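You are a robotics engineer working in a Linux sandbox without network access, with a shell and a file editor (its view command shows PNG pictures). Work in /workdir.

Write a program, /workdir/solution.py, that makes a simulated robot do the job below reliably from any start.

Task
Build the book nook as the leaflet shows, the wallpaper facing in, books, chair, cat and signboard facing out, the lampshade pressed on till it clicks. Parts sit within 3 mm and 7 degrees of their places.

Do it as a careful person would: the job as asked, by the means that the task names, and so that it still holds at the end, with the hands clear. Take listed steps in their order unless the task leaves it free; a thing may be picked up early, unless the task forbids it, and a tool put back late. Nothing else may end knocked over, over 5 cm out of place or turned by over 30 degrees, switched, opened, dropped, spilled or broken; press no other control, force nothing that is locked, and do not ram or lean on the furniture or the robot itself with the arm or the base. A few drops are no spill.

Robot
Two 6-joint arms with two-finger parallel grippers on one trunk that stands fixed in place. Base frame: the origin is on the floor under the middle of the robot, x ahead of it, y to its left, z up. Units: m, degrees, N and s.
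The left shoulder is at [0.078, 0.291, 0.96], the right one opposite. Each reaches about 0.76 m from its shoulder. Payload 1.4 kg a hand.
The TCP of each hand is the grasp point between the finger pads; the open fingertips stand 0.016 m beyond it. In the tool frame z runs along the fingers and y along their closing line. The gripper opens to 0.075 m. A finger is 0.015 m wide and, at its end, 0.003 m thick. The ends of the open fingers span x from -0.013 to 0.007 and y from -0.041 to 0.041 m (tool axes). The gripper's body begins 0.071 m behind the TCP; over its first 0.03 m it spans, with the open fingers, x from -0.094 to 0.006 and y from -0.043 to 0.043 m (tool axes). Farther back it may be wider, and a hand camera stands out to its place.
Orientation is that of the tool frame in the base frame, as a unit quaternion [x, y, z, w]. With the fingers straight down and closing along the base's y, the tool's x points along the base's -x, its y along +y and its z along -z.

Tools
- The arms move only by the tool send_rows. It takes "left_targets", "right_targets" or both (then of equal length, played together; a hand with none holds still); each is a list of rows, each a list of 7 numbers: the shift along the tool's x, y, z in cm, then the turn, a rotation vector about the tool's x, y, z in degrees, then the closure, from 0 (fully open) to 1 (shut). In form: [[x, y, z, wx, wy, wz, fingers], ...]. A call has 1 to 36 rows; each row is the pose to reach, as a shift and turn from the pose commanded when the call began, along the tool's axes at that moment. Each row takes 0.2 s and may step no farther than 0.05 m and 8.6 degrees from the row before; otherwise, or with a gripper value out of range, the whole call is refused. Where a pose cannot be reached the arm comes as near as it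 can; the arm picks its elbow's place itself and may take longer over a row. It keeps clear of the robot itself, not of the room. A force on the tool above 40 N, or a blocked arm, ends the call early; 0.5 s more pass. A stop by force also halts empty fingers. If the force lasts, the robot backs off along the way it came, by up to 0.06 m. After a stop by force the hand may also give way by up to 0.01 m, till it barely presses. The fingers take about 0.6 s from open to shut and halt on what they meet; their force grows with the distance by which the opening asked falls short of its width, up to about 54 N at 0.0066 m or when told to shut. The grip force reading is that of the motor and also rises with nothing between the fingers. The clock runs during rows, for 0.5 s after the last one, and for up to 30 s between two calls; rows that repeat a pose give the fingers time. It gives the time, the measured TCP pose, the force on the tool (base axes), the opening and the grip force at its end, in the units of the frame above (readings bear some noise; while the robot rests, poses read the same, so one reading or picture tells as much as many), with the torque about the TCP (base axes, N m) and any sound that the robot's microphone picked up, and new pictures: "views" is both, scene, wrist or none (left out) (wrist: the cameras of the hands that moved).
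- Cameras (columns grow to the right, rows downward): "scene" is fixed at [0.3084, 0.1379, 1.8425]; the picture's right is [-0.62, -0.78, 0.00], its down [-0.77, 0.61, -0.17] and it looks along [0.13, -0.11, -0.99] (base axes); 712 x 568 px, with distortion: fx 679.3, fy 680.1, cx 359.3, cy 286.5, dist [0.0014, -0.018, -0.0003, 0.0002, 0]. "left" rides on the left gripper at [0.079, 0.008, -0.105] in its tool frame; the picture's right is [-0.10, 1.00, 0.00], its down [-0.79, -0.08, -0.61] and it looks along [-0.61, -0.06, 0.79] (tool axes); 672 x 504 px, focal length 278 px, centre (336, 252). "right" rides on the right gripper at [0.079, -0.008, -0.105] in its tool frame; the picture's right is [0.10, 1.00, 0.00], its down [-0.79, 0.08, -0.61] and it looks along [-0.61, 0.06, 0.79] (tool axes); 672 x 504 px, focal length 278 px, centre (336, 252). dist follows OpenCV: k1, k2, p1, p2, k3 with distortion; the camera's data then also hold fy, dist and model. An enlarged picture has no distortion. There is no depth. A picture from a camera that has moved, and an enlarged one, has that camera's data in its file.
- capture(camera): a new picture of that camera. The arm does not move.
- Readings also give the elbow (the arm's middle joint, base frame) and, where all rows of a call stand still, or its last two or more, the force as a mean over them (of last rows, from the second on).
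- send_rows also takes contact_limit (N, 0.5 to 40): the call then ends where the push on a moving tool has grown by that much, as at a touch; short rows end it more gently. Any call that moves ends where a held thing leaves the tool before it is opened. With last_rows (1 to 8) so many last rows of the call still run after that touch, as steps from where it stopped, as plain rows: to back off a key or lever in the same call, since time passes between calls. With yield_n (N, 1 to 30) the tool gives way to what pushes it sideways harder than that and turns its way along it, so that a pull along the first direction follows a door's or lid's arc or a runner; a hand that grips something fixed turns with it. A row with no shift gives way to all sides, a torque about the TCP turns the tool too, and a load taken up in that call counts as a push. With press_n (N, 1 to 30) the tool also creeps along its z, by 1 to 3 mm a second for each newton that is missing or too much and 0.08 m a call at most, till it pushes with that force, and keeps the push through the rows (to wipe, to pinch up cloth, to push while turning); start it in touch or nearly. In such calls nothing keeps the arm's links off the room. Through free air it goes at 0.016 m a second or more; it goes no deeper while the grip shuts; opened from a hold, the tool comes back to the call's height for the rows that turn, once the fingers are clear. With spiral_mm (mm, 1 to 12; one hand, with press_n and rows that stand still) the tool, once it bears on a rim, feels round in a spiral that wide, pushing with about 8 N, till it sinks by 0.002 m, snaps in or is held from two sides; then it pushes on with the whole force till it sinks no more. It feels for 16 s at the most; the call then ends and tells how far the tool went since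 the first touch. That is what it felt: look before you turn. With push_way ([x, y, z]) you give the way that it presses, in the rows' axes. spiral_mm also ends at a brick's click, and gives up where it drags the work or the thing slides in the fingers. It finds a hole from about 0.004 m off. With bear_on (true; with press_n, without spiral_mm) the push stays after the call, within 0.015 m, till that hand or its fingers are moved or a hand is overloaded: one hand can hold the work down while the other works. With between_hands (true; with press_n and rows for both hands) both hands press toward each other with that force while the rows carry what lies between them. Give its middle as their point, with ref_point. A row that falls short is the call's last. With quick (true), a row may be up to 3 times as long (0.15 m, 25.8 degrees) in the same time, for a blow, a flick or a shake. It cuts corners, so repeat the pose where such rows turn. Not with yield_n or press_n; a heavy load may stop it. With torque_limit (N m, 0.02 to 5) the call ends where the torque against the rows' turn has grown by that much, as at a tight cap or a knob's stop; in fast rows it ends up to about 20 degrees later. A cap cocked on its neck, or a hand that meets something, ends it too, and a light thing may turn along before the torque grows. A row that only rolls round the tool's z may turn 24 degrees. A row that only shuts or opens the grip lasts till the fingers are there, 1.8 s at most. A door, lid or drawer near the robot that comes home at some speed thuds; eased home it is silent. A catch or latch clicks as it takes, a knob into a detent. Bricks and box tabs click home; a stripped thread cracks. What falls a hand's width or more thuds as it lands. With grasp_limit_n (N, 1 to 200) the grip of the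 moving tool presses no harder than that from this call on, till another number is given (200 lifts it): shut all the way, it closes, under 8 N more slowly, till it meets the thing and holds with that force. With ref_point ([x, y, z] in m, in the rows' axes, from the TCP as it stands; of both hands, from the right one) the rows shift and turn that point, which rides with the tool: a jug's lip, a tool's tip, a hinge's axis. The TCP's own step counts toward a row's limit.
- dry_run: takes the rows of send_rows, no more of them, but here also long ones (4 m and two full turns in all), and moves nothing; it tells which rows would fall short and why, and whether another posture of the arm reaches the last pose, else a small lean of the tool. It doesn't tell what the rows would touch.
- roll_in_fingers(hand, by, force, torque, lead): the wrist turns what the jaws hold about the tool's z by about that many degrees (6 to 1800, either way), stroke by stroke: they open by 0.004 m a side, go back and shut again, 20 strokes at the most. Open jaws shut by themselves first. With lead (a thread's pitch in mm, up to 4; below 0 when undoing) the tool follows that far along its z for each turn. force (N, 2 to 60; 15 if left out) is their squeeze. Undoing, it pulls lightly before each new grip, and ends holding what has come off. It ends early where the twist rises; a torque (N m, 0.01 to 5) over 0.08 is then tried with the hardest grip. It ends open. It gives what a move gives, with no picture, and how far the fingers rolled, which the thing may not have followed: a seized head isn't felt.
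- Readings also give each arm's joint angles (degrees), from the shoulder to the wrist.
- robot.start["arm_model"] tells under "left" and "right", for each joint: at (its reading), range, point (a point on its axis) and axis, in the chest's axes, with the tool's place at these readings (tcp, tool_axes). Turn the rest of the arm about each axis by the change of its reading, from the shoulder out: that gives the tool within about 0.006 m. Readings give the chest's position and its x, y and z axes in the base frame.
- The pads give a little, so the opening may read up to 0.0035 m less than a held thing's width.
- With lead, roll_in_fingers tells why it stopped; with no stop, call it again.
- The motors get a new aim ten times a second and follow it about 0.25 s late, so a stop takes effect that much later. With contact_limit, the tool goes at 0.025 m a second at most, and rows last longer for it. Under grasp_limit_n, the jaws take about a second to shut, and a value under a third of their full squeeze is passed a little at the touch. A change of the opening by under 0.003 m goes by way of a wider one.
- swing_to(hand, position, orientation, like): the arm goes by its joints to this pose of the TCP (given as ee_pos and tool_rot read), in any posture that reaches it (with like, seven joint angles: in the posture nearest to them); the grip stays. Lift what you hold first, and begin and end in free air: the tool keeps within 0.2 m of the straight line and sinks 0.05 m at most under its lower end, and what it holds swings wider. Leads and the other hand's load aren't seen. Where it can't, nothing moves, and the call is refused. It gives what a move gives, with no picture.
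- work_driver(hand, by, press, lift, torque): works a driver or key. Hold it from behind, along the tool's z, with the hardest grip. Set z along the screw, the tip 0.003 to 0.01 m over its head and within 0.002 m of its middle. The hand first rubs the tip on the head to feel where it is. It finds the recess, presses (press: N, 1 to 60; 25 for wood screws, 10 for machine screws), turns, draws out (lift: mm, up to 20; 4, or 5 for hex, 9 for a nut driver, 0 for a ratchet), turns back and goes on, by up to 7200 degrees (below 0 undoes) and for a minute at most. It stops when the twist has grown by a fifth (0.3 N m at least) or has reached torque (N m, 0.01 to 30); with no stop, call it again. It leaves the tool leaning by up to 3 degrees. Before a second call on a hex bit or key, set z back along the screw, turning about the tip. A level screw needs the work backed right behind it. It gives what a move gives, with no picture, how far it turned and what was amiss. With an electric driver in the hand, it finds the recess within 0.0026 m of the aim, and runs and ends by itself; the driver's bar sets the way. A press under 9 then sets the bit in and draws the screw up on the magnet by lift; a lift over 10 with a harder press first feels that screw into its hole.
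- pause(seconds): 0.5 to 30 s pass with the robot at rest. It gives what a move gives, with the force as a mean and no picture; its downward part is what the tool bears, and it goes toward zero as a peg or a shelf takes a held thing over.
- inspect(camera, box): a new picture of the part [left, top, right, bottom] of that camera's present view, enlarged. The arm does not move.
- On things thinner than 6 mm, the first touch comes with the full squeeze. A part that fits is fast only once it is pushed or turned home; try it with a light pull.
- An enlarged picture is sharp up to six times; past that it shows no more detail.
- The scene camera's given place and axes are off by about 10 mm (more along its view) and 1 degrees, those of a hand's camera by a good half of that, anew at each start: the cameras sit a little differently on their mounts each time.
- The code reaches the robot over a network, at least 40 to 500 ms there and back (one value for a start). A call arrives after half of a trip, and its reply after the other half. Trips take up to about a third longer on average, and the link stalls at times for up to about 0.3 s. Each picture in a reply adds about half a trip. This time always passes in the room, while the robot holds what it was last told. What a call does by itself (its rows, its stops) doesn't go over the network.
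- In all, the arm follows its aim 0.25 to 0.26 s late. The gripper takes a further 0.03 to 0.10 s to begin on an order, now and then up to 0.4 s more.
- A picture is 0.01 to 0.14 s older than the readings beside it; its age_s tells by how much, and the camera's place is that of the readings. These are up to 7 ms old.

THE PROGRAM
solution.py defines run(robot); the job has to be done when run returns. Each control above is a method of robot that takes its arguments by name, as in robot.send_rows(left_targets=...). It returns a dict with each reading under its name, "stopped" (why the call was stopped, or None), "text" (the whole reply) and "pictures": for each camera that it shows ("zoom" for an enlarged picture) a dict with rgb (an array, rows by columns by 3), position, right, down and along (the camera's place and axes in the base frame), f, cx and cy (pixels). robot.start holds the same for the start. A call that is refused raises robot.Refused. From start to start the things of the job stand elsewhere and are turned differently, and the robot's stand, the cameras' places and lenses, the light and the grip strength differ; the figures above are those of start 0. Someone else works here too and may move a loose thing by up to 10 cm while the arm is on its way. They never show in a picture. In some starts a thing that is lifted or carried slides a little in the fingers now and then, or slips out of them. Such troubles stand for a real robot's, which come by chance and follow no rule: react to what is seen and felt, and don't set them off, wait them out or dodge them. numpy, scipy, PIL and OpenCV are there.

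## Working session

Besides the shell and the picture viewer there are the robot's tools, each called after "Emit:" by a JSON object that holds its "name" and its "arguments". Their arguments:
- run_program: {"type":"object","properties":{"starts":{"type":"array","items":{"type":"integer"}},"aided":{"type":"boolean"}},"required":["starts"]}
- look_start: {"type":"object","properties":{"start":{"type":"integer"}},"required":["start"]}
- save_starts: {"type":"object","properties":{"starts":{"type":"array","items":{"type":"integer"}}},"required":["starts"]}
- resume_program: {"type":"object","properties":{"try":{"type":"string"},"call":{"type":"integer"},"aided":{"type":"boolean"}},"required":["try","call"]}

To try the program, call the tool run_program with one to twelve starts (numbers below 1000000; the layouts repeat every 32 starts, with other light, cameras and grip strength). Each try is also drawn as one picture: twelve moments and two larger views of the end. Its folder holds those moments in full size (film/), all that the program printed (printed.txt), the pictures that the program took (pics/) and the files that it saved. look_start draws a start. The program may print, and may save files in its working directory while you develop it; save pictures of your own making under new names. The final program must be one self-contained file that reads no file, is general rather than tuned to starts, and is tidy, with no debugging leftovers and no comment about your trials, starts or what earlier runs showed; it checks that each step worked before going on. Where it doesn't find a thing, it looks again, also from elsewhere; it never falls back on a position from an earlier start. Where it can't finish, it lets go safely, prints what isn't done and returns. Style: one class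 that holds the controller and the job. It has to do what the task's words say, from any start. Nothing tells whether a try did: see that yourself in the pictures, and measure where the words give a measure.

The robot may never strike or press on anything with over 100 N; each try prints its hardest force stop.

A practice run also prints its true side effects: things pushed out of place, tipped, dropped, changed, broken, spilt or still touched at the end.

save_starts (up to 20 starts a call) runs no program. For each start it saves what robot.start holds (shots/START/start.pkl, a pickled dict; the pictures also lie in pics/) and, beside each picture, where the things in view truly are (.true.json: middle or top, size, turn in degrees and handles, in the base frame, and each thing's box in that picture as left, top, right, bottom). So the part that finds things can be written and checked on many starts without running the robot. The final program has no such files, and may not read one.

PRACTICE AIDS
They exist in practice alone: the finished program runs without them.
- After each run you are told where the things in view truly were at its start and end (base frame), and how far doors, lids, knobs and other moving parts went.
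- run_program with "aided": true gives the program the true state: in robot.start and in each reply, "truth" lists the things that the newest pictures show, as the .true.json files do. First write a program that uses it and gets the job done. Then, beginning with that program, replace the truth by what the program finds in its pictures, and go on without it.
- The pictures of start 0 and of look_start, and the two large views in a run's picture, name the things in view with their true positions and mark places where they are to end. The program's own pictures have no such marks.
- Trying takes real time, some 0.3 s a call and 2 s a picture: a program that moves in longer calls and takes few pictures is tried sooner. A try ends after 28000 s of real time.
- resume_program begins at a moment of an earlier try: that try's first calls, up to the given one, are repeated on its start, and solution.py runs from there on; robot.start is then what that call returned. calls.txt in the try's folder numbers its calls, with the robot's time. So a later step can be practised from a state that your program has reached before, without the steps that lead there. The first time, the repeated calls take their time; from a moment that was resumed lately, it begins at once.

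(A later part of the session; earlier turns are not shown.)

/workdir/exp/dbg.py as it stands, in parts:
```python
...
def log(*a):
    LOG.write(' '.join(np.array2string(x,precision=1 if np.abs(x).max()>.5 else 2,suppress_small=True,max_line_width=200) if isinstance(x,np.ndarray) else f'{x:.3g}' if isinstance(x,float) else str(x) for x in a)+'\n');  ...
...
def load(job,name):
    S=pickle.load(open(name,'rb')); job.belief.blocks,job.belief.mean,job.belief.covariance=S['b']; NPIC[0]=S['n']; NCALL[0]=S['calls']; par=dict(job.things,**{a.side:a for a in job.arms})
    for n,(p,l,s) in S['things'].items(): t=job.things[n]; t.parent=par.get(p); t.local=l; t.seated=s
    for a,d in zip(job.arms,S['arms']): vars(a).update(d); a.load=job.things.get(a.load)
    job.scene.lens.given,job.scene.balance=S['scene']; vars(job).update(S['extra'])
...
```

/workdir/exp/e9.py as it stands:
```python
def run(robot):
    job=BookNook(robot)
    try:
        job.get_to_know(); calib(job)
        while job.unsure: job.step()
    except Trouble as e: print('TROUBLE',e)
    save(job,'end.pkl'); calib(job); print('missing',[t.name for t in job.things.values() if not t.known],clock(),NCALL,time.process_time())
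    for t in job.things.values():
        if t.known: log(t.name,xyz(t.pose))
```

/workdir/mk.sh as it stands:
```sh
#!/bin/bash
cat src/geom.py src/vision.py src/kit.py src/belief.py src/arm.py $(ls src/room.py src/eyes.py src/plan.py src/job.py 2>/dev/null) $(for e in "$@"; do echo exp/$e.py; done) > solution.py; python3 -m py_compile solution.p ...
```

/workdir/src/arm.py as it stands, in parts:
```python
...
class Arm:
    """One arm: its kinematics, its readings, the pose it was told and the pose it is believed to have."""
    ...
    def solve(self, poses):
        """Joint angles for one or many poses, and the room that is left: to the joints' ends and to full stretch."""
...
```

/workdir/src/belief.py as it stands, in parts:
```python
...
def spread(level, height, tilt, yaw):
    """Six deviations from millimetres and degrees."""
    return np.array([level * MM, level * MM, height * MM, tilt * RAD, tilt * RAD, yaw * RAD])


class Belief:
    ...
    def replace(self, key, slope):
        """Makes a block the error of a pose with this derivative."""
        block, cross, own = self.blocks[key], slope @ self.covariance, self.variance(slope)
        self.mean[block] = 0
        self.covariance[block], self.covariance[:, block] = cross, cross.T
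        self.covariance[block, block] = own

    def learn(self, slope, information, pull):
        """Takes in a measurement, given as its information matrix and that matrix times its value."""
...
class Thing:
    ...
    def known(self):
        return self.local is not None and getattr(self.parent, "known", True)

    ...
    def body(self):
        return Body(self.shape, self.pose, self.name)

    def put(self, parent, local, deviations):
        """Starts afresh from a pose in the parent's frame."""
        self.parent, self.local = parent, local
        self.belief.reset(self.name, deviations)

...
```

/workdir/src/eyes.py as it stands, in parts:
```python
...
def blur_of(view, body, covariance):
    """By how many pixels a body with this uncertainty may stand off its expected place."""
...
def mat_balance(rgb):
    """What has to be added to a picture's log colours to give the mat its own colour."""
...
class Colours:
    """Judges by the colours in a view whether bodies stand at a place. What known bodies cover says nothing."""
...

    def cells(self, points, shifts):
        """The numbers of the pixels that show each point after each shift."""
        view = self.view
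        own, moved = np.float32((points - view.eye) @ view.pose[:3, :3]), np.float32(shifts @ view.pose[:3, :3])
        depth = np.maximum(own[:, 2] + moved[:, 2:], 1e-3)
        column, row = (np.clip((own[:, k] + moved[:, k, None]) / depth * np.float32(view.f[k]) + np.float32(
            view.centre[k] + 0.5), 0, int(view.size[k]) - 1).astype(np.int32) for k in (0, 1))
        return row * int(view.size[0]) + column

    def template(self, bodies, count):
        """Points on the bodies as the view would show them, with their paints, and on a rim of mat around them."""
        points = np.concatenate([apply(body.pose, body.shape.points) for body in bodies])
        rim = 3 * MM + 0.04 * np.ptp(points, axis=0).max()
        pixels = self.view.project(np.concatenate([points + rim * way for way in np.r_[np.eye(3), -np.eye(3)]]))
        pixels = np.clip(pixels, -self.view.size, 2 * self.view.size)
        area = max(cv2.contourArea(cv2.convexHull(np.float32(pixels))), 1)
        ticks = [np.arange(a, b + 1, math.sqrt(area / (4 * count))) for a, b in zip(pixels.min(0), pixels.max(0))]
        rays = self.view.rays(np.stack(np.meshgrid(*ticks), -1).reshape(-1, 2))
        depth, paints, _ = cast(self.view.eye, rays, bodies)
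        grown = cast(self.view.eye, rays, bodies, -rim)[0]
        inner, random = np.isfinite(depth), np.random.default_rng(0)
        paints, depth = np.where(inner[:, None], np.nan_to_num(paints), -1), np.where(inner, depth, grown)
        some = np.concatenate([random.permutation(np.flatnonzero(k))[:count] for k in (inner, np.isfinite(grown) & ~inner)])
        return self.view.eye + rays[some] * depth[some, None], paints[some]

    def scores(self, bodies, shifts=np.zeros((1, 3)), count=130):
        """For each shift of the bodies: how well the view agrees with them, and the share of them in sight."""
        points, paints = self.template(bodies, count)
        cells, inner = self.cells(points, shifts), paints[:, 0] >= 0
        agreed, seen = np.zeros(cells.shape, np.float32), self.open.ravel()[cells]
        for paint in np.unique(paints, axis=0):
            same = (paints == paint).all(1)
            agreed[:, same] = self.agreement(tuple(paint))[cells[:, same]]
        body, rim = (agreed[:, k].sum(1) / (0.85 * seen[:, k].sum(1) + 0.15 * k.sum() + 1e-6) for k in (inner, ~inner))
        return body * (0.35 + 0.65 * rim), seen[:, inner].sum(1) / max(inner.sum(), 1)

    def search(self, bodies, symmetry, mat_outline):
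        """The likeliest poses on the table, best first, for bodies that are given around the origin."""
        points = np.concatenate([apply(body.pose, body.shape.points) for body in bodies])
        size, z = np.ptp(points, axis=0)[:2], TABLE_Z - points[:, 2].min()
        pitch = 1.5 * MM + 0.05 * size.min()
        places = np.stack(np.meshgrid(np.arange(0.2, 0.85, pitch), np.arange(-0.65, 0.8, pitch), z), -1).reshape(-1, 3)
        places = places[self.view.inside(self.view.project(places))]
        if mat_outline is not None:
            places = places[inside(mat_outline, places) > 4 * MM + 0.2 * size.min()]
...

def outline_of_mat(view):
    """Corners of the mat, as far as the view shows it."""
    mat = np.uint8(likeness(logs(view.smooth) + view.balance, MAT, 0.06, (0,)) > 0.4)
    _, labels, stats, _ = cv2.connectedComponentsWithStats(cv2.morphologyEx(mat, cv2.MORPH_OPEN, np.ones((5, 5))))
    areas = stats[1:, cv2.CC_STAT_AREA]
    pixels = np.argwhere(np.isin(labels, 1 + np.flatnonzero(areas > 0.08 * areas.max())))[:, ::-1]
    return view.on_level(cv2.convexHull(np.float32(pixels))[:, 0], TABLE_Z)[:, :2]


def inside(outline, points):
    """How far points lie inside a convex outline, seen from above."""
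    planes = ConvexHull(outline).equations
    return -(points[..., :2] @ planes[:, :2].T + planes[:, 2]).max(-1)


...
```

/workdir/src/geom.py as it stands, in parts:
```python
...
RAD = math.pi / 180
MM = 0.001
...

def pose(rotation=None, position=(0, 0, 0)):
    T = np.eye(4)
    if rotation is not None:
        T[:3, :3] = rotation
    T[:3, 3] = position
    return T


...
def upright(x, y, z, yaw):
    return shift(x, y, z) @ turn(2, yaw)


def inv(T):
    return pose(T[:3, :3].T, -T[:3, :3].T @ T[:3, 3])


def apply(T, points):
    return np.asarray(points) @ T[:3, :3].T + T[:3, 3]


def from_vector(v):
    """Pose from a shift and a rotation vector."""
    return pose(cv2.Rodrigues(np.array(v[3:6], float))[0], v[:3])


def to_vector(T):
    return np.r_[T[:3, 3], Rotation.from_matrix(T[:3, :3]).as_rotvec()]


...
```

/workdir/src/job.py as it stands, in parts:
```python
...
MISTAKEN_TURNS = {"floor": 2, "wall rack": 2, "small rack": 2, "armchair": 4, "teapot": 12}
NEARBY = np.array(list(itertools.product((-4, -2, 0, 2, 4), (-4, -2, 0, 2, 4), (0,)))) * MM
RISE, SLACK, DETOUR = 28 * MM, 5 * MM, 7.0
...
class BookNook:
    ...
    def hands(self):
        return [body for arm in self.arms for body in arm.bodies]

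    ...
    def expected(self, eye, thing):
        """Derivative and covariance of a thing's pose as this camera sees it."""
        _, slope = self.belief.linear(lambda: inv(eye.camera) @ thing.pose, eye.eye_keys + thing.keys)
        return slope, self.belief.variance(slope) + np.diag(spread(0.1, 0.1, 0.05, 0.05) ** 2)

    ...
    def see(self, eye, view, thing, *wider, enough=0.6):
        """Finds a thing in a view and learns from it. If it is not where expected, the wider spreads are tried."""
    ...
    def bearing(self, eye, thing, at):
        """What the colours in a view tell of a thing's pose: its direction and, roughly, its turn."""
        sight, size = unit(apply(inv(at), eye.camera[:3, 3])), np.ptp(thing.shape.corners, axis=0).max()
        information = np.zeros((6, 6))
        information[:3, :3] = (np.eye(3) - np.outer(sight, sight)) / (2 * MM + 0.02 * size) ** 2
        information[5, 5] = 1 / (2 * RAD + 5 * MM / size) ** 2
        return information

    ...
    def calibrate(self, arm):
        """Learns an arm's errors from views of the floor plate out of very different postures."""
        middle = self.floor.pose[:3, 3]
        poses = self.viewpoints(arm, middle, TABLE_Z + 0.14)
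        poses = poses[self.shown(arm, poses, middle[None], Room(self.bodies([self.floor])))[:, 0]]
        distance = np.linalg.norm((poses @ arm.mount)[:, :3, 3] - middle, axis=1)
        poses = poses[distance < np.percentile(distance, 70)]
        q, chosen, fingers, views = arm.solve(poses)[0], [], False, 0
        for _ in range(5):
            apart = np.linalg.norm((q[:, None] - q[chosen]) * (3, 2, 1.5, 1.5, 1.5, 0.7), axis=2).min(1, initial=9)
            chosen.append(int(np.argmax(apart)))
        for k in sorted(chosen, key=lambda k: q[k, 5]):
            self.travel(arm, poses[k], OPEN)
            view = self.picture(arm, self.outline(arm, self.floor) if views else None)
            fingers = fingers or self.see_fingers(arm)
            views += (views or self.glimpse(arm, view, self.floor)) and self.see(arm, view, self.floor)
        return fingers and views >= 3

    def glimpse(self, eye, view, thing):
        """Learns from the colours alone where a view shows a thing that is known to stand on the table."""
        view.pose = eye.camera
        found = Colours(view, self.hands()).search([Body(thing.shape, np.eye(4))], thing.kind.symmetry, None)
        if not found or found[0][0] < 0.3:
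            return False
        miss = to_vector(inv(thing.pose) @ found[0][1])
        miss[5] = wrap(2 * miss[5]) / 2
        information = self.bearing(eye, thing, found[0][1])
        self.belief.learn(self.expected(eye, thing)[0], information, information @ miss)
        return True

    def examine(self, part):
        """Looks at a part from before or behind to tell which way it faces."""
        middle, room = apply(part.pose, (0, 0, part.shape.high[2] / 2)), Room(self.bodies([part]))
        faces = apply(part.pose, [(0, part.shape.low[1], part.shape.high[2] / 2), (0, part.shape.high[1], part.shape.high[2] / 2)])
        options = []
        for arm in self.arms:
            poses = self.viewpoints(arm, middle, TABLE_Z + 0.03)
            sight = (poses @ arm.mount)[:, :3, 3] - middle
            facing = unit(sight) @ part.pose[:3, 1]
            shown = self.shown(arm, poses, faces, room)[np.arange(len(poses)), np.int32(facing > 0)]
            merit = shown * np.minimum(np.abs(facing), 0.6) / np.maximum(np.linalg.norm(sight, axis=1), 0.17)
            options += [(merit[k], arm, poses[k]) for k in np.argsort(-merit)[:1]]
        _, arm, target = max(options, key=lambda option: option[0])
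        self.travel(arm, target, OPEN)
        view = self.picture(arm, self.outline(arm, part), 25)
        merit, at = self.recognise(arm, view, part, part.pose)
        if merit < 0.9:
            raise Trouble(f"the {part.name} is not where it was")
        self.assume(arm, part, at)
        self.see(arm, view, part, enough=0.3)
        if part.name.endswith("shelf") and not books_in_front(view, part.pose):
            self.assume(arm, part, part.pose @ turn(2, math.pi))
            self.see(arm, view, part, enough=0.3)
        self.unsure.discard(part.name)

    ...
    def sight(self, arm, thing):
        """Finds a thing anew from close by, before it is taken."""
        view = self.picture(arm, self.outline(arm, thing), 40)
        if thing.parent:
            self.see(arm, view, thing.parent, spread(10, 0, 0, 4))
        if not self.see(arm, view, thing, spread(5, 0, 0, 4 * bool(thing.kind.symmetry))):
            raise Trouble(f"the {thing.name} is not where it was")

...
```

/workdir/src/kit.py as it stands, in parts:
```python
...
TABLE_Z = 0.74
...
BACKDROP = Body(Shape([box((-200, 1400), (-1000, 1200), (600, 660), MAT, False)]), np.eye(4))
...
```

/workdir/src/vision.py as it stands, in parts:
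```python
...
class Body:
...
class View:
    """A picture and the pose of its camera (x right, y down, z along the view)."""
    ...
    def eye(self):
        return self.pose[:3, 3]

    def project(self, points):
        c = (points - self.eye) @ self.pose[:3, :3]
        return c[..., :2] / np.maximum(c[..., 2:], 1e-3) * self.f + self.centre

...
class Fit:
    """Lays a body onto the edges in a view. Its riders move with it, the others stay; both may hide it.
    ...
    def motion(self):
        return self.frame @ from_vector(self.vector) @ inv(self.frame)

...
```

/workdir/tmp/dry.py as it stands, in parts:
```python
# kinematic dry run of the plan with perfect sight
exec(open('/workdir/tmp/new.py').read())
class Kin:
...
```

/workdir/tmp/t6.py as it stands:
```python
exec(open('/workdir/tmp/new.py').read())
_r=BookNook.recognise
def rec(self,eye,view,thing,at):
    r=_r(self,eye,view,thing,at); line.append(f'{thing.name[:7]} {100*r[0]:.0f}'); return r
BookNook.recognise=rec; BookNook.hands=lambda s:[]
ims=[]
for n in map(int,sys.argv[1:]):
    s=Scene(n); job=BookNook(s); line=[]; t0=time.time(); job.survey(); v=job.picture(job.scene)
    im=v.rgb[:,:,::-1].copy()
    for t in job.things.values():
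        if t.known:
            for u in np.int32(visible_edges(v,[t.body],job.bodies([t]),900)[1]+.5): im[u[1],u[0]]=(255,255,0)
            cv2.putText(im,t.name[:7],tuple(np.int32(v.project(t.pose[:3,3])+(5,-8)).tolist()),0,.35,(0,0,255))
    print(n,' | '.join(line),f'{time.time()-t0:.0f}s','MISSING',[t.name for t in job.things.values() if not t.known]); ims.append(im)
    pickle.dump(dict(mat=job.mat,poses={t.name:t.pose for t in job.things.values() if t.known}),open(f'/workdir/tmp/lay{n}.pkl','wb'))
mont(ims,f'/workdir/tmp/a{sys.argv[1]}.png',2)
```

View /workdir/tmp/m.jpg

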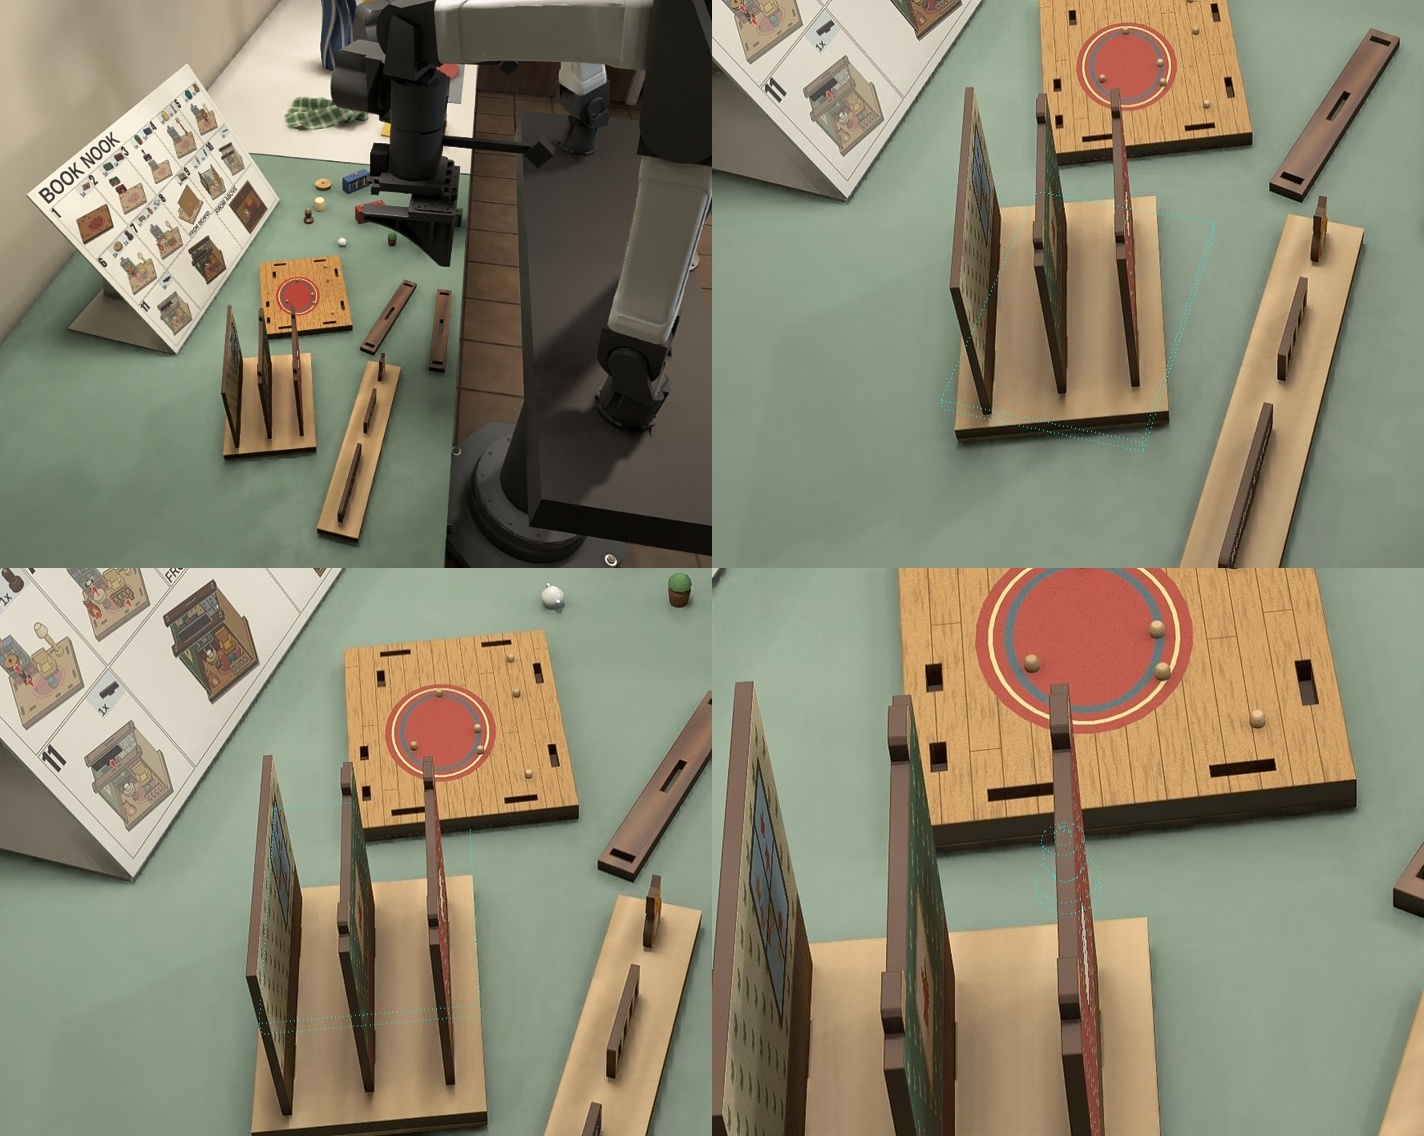

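```bash
cd /workdir && python3 - <<'E'
import re
s=open('src/geom.py').read()
s=s.replace('''def to_vector(T):''','''def from_vectors(vectors):
    poses = np.tile(np.eye(4), (len(vectors), 1, 1))
    poses[:, :3, 3] = vectors[:, :3]
    if vectors.shape[1] > 3:
        poses[:, :3, :3] = Rotation.from_rotvec(vectors[:, 3:]).as_matrix()
    return poses


def to_vector(T):''')
open('src/geom.py','w').write(s)
s=open('src/eyes.py').read()
a=s.index('    def cells(self'); b=s.index('    def template(')
s=s[:a]+'''    def cells(self, points, motions):
        """The numbers of the pixels that show each point after each motion."""
        view = self.view
        rows = np.float32((inv(view.pose) @ motions)[:, :3].transpose(1, 0, 2)).reshape(-1, 4)
        *sides, depth = rows.dot(np.float32(np.c_[points, np.ones(len(points))].T)).reshape(3, len(motions), -1)
        column, row = (np.clip(side / np.maximum(depth, 1e-3) * f + centre + 0.5, 0, size - 1).astype(np.int32)
                       for side, f, centre, size in zip(sides, view.f.tolist(), view.centre.tolist(), view.size.tolist()))
        return row * int(view.size[0]) + column

'''+s[b:]
s=s.replace('''    def scores(self, bodies, shifts=np.zeros((1, 3)), count=130):
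        """For each shift of the bodies: how well the view agrees with them, and the share of them in sight."""
        points, paints = self.template(bodies, count)
        cells, inner = self.cells(points, shifts), paints[:, 0] >= 0''','''    def scores(self, bodies, motions=np.eye(4)[None], count=130):
        """For each motion of the bodies: how well the view agrees with them, and the share of them in sight."""
        points, paints = self.template(bodies, count)
        cells, inner = self.cells(points, motions), paints[:, 0] >= 0''')
a=s.index('    def search(self, bodies'); b=s.index('def outline_of_mat')
s=s[:a]+'''    def align(self, bodies, at, covariance, tries=400, rounds=5):
        """The score and the pose, near this one, at which the view agrees best with bodies given around the origin."""
        random, mean, root = np.random.default_rng(0), np.zeros(6), np.linalg.cholesky(covariance)
        weigh = np.linalg.inv(root).T
        for _ in range(rounds):
            there, vectors = at @ from_vector(mean), mean + random.normal(size=(tries, 6)) @ root.T
            scores = self.scores([Body(body.shape, there @ body.pose) for body in bodies],
                                 at @ from_vectors(vectors) @ inv(there), 150)[0]
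            best = np.argsort(0.002 * np.square(vectors @ weigh).sum(1) - scores)[:tries // 16]
            mean, root = vectors[best].mean(0), np.linalg.cholesky(np.cov(vectors[best].T) + 0.2 * root @ root.T)
        return scores[best].mean(), at @ from_vector(mean)

    def search(self, bodies, symmetry, mat_outline):
        """The likeliest poses on the table, best first, for bodies that are given around the origin."""
        points = np.concatenate([apply(body.pose, body.shape.points) for body in bodies])
        size, z = np.ptp(points, axis=0)[:2], TABLE_Z - points[:, 2].min()
        pitch = 1.5 * MM + 0.05 * size.min()
        places = np.stack(np.meshgrid(np.arange(0.2, 0.85, pitch), np.arange(-0.65, 0.8, pitch), z), -1).reshape(-1, 3)
        places = places[self.view.inside(self.view.project(places)) & (inside(mat_outline, places) > 4 * MM + 0.2 * size.min())]
        if not len(places):
            return []
        core = [(x, y, points[:, 2].mean()) for x, y in itertools.product(np.linspace(-0.24, 0.24, 4) * size.min(), repeat=2)]
        filled = (self.open * (1 - self.mat)).ravel()[self.cells(core, from_vectors(places))].mean(1)
        places, rough, fine = places[filled >= min(0.3, filled.max())], [], []
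        middle, step = places.mean(0), 15 * RAD if size.max() < 0.1 else 10 * RAD
        for yaw in np.arange(0, 2 * math.pi / symmetry - 1e-6, step) if symmetry else [0]:
            there = [Body(body.shape, upright(*middle, yaw) @ body.pose) for body in bodies]
            scores = self.scores(there, from_vectors(places - middle), 50)[0]
            rough += [(scores[k], places[k], yaw) for k in np.argsort(-scores)[:100]]
        deviations = spread(1.5 * pitch / MM, 0.01, 0.01, 12 if symmetry else 0.01)
        while rough and len(fine) < 4:
            _, place, yaw = max(rough, key=lambda entry: entry[0])
            fine.append(self.align(bodies, upright(*place, yaw), np.diag(deviations ** 2)))
            rough = [entry for entry in rough if math.dist(entry[1], place) > 0.7 * size.min()]
        return sorted(fine, key=lambda entry: -entry[0])


'''+s[b:]
open('src/eyes.py','w').write(s)
s=open('src/job.py').read()
s=s.replace('NEARBY = np.array(list(itertools.product((-4, -2, 0, 2, 4), (-4, -2, 0, 2, 4), (0,)))) * MM','NEARBY = from_vectors(np.array(list(itertools.product((-4, -2, 0, 2, 4), (-4, -2, 0, 2, 4), (0,)))) * MM)')
a=s.index('    def glimpse('); b=s.index('    def examine(')
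s=s[:a]+'''    def glimpse(self, eye, view, thing):
        """Learns from the colours alone where a view shows a thing, if that is only roughly known."""
        view.pose = eye.camera
        slope, covariance = self.expected(eye, thing)
        if blur_of(view, thing.body, covariance) > 12:
            colours = Colours(view, self.hands())
            score, at = colours.align([Body(thing.shape, np.eye(4))], thing.pose, 2 * covariance, 1600, 9)
            information = self.bearing(eye, thing, at) + np.diag(spread(10, 10, 3, 3) ** -2.0)
            if score > 0.3:
                self.belief.learn(slope, information, information @ to_vector(inv(thing.pose) @ at))

'''+s[b:]
s=s.replace('''            views += (views or self.glimpse(arm, view, self.floor)) and self.see(arm, view, self.floor)''','''            self.glimpse(arm, view, self.floor)
            views += self.see(arm, view, self.floor)''')
open('src/job.py','w').write(s)
E
cat > tmp/t7.py <<'E'
exec(open('/workdir/tmp/new.py').read())
# offline: glimpse on saved wrist pictures of run 013_start36, with the floor pose from the scene camera
R='/workdir/runs/013_start36/'
class Rb: pass
rb=Rb(); rb.start=pickle.load(open('/workdir/runs/012_start36/D.pkl','rb'))['start']
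ims=[]
for f in sorted(glob.glob(R+'pics/*_zoom.json')):
    j=json.load(open(f))
    if len(ims)==0 and f.endswith('007_zoom.json'): print(j)
    rgb=cv2.imread(f[:-4]+'png')[:,:,::-1]
    if rgb.shape[1]!=672 or j['f']>300: continue
    j['rgb']=rgb; print(f[-13:], np.array(j['position']))
    v=View(j,None,mat_balance(rgb))
    job=BookNook(rb); fl=job.floor; fl.put(None,upright(.522,.04,.755,108.4*RAD),spread(1,1,1,1))
    C=np.diag(spread(25,20,3,3)**2)
    if not v.inside(v.project(fl.pose[:3,3])): continue
    t=time.time(); sc,at=Colours(v,[]).align([Body(fl.shape,np.eye(4))],fl.pose,2*C,1600,9); t=time.time()-t
    f2=Fit(v,Body(fl.shape,at),np.diag(spread(4,6,2,2)**2),[BACKDROP]).search(15)
    print('  ',round(sc,2),to_vector(inv(fl.pose)@at)*[1e3,1e3,1e3,57,57,57],round(t,2),round(f2.support,2),f2.vector*[1e3,1e3,1e3,57,57,57])
E
OMP_NUM_THREADS=1 python3 tmp/t7.py
```

```text
{'position': [0.3041, 0.7501, 1.4375], 'right': [-0.9856, -0.1692, 0.0], 'down': [-0.1164, 0.6782, -0.7256], 'along': [0.1228, -0.7152, -0.6881], 'f': 582.0, 'cx': 359.4, 'cy': 287.7, 'age_s': 0.022}
035_zoom.json [ 0.19 -0.12  0.98]
   0.69 [15.82 36.36 -9.24  1.94  2.08  0.63] 0.6 0.83 [ 0.72 -0.22 -1.08  0.94  1.7  -0.26]
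054_zoom.json [ 0.37 -0.07  1.1 ]
   0.74 [51.4   7.16 16.16  1.03 -2.97 -0.39] 0.6 0.91 [ 1.37 -2.8  -6.36 -1.88  0.17 -0.67]
058_zoom.json [ 0.42 -0.27  1.07]
   0.67 [40.12 -6.12 26.97 -0.57 -0.31 -0.51] 0.59 0.84 [ 3.41 -2.37 -3.89 -0.7  -0.85  0.1 ]
061_zoom.json [ 0.21 -0.14  1.  ]
   0.58 [55.95  3.9  30.48 -0.9  -2.29  0.9 ] 0.6 0.82 [ 1.94 -6.65 -4.78 -0.23 -0.72 -0.46]
064_zoom.json [0.18 0.17 1.08]
   0.68 [64.01 -1.33 10.77 -0.69 -4.06 -0.56] 0.45 0.86 [ 0.42  0.94 -0.08  0.52 -0.61  0.27]
067_zoom.json [ 0.3  -0.02  1.17]
   0.68 [ 40.51 -13.2   22.73  -1.48  -2.8   -0.63] 0.46 0.84 [ 0.55 -1.78 -4.21 -0.22  0.01 -0.49]
099_zoom.json [0.29 0.18 1.1 ]
   0.68 [21.52  4.6  29.43 -1.97  2.41 -0.24] 0.42 0.89 [-1.42 -1.1  -2.75  0.1   0.72  0.04]
103_zoom.json [0.15 0.13 1.  ]
   0.69 [11.95 26.2  23.37  0.42  2.95  0.34] 0.43 0.87 [-0.08 -1.73 -1.54 -0.05  1.12 -1.12]
105_zoom.json [0.29 0.13 1.12]
   0.71 [16.06  7.53 24.64 -0.45  4.92 -1.32] 0.46 0.93 [-2.38 -2.51 -6.23 -1.57 -0.83  0.25]
108_zoom.json [0.18 0.3  0.96]
   0.63 [33.34 -5.27 37.79 -4.04  2.7  -0.76] 0.52 0.8 [ 1.49  1.63  0.55 -0.35 -0.37  0.43]
110_zoom.json [0.41 0.47 1.  ]
   0.5 [ 45.05 -27.73   9.12  -5.21   2.2    1.33] 0.45 0.8 [ 0.06 -1.48 -1.71 -0.34 -1.03 -0.57]
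115_zoom.json [ 0.43 -0.15  1.14]
   0.71 [45.22 -0.16 23.5  -0.19 -1.75 -1.25] 0.4 0.86 [ 2.98 -2.31 -7.   -0.95 -0.43  0.38]
157_zoom.json [0.38 0.01 1.03]
   0.63 [10.18 16.65 16.31  0.61  3.07  0.54] 0.43 0.94 [ 0.22 -1.   -3.29 -0.27  1.44 -0.6 ]
161_zoom.json [ 0.18 -0.02  0.93]
   0.63 [16.46 32.26  4.82  1.82  2.92  0.79] 0.4 0.75 [-0.62 -3.16 -1.77 -0.14  1.17 -1.46]
164_zoom.json [0.19 0.2  0.94]
   0.62 [28.5  14.61 34.47 -1.57  3.22 -0.38] 0.4 0.82 [-1.31 -1.85 -1.6  -0.52  0.17 -0.8 ]
168_zoom.json [0.53 0.23 0.97]
   0.63 [22.3  -4.11 15.02 -0.2   5.33 -0.87] 0.41 0.87 [-1.03  0.42 -2.45 -2.17  0.02  0.73]
171_zoom.json [0.32 0.42 0.94]
   0.51 [ 11.85 -26.88   1.73  -6.94   5.7    4.33] 0.39 0.68 [13.82 -1.52  8.89  1.1  -2.13 -1.83]
175_zoom.json [ 0.09 -0.2   1.06]
179_zoom.json [ 0.1  -0.16  1.06]
181_zoom.json [ 0.13 -0.13  1.07]
183_zoom.json [ 0.13 -0.13  1.07]
185_zoom.json [ 0.13 -0.13  1.07]
```

```bash
cd /workdir && cat >> exp/dbg.py <<'E'
_send=Arm.send
def send(self,aims,*a,**k):
    r=_send(self,aims,*a,**k); res=(self.solve(self.aim)[0]-self.angles)/RAD
    if np.abs(res).max()>1.6 or VERBOSE[0]:
        log('      send',self.side,len(aims),'q',self.angles/RAD,'aim-q',res,'tcp',self.pose[:3,3]*1e3)
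        if np.abs(res).max()>2.5: log('        TEXT',r['text'].replace('\n',' | ')[:900])
    return r
Arm.send=send; VERBOSE=[0]
E
sed -i 's/^def run(robot):/def run(robot):\n    VERBOSE[0]=1/' exp/e9.py && ./mk.sh dbg e9 && OMP_NUM_THREADS=1 python3 tmp/t6.py 36 33 34 | cut -c1-420
```

```text
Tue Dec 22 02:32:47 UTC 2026
36 floor 149 | wall ra 151 | leaflet 106 | leaflet 74 | leaflet 78 | small r 31 | small r 52 | back be 128 | armchai 146 | blue sh 148 | green s 104 | green s 104 | green s 76 | red she 143 | table d 152 | lampsha 159 | teapot 127 | pot pla 130 | lamp st 117 | table l 146 36s MISSING ['small rack', 'footstool', 'railing', 'cat', 'front beam', 'signboard']
33 floor 154 | wall ra 149 | leaflet 101 | leaflet 122 | small r 159 | back be 156 | front b 152 | armchai 153 | blue sh 126 | green s 146 | red she 118 | table d 137 | lampsha 149 | teapot 129 | footsto 160 | pot pla 146 | lamp st 106 | lamp st 106 | table l 149 39s MISSING []
34 floor 158 | wall ra 154 | leaflet 143 | small r 136 | back be 127 | front b 136 | armchai 146 | blue sh 125 | green s 146 | red she 116 | table d 155 | lampsha 53 | lampsha 158 | teapot 136 | footsto 158 | pot pla 149 | lamp st 102 | lamp st 105 | lamp st 103 | table l 145 26s MISSING []
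```

Emit:
{"name": "run_program", "arguments": {"starts": [36,32]}}

```text
start 36: the program ran to its end; ended at 144 s after 59 calls; force stops 0; side effects: none; picture: runs/014_start36/film.png
truly, at the start (base frame, m): model floor middle [0.509, 0.075, 0.75], turned 109.0 degrees; model bookshelf middle [0.435, -0.165, 0.757], turned -148.0 degrees; model bookshelf middle [0.288, -0.178, 0.757], turned 178.0 degrees; model bookshelf middle [0.481, -0.264, 0.757], turned -134.0 degrees; model armchair middle [0.396, -0.293, 0.761], turned 157.0 degrees; model pot plant middle [0.383, -0.093, 0.752], turned 161.0 degrees; model lamp stand middle [0.339, -0.115, 0.773], turned -132.0 degrees; model footstool middle [0.346, -0.18, 0.747], turned -49.0 degrees; model table leg middle [0.551, -0.135, 0.754], turned -72.0 degrees; model table disc middle [0.549, -0.255, 0.747], turned 58.0 degrees; model teapot middle [0.473, -0.075, 0.748], turned 120.0 degrees; model window wall middle [0.544, 0.304, 0.809], turned -74.0 degrees; model picture wall middle [0.504, 0.293, 0.813], turned -74.0 degrees; model clock wall middle [0.464, 0.281, 0.813], turned -74.0 degrees; model signboard middle [0.37, 0.4, 0.762], turned -94.0 degrees; model railing middle [0.363, 0.295, 0.762], turned -94.0 degrees
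truly, at the end (base frame, m): model floor middle [0.509, 0.075, 0.75], turned 109.0 degrees; model bookshelf middle [0.435, -0.165, 0.757], turned -148.0 degrees; model bookshelf middle [0.288, -0.178, 0.757], turned 178.0 degrees; model bookshelf middle [0.481, -0.264, 0.757], turned -134.0 degrees; model armchair middle [0.396, -0.293, 0.761], turned 157.0 degrees; model pot plant middle [0.383, -0.093, 0.752], turned 161.0 degrees; model lamp stand middle [0.339, -0.115, 0.773], turned -132.0 degrees; model footstool middle [0.346, -0.18, 0.747], turned -49.0 degrees; model table leg middle [0.551, -0.135, 0.754], turned -72.0 degrees; model table disc middle [0.549, -0.255, 0.747], turned 58.0 degrees; model teapot middle [0.473, -0.075, 0.748], turned 120.0 degrees; model window wall middle [0.544, 0.304, 0.809], turned -74.0 degrees; model picture wall middle [0.504, 0.293, 0.813], turned -74.0 degrees; model clock wall middle [0.464, 0.281, 0.813], turned -74.0 degrees; model signboard middle [0.37, 0.4, 0.762], turned -94.0 degrees; model railing middle [0.363, 0.295, 0.762], turned -94.0 degrees
TROUBLE the green shelf is not where it was
missing ['green shelf'] 144 [59] 45.674069248

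start 32: the program ran to its end; ended at 358 s after 161 calls; force stops 0; side effects: none; picture: runs/014_start32/film.png
truly, at the start (base frame, m): model floor middle [0.563, 0.114, 0.75], turned -87.0 degrees; model bookshelf middle [0.689, 0.014, 0.757], turned -61.0 degrees; model bookshelf middle [0.419, -0.047, 0.757], turned 50.0 degrees; model bookshelf middle [0.504, -0.09, 0.757], turned -81.0 degrees; model armchair middle [0.451, -0.179, 0.761], turned -162.0 degrees; model pot plant middle [0.481, -0.012, 0.752], turned -46.0 degrees; model lamp stand middle [0.516, -0.154, 0.773], turned 97.0 degrees; model footstool middle [0.652, -0.2, 0.747], turned 1.0 degrees; model table leg middle [0.45, -0.233, 0.754], turned 36.0 degrees; model table disc middle [0.579, -0.053, 0.747], turned -41.0 degrees; model teapot middle [0.668, 0.104, 0.748], turned 168.0 degrees; model window wall middle [0.616, 0.302, 0.809], turned -102.0 degrees; model picture wall middle [0.575, 0.311, 0.813], turned -102.0 degrees; model clock wall middle [0.534, 0.319, 0.813], turned -102.0 degrees; model signboard middle [0.417, 0.447, 0.762], turned -84.0 degrees; model railing middle [0.428, 0.342, 0.762], turned -84.0 degrees
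truly, at the end (base frame, m): model floor middle [0.563, 0.114, 0.75], turned -87.0 degrees; model bookshelf middle [0.689, 0.014, 0.757], turned -61.0 degrees; model bookshelf middle [0.419, -0.047, 0.757], turned 50.0 degrees; model bookshelf middle [0.504, -0.09, 0.757], turned -81.0 degrees; model armchair middle [0.451, -0.179, 0.761], turned -162.0 degrees; model pot plant middle [0.481, -0.012, 0.752], turned -46.0 degrees; model lamp stand middle [0.516, -0.154, 0.773], turned 97.0 degrees; model footstool middle [0.652, -0.2, 0.747], turned 1.0 degrees; model table leg middle [0.45, -0.233, 0.754], turned 36.0 degrees; model table disc middle [0.579, -0.053, 0.747], turned -41.0 degrees; model teapot middle [0.668, 0.104, 0.748], turned 168.0 degrees; model window wall middle [0.616, 0.302, 0.809], turned -102.0 degrees; model picture wall middle [0.575, 0.311, 0.813], turned -102.0 degrees; model clock wall middle [0.534, 0.319, 0.813], turned -102.0 degrees; model signboard middle [0.417, 0.447, 0.762], turned -84.0 degrees; model railing middle [0.428, 0.342, 0.762], turned -84.0 degrees
TROUBLE the floor plate cannot be seen well enough
missing [] 357 [161] 117.496508854
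```

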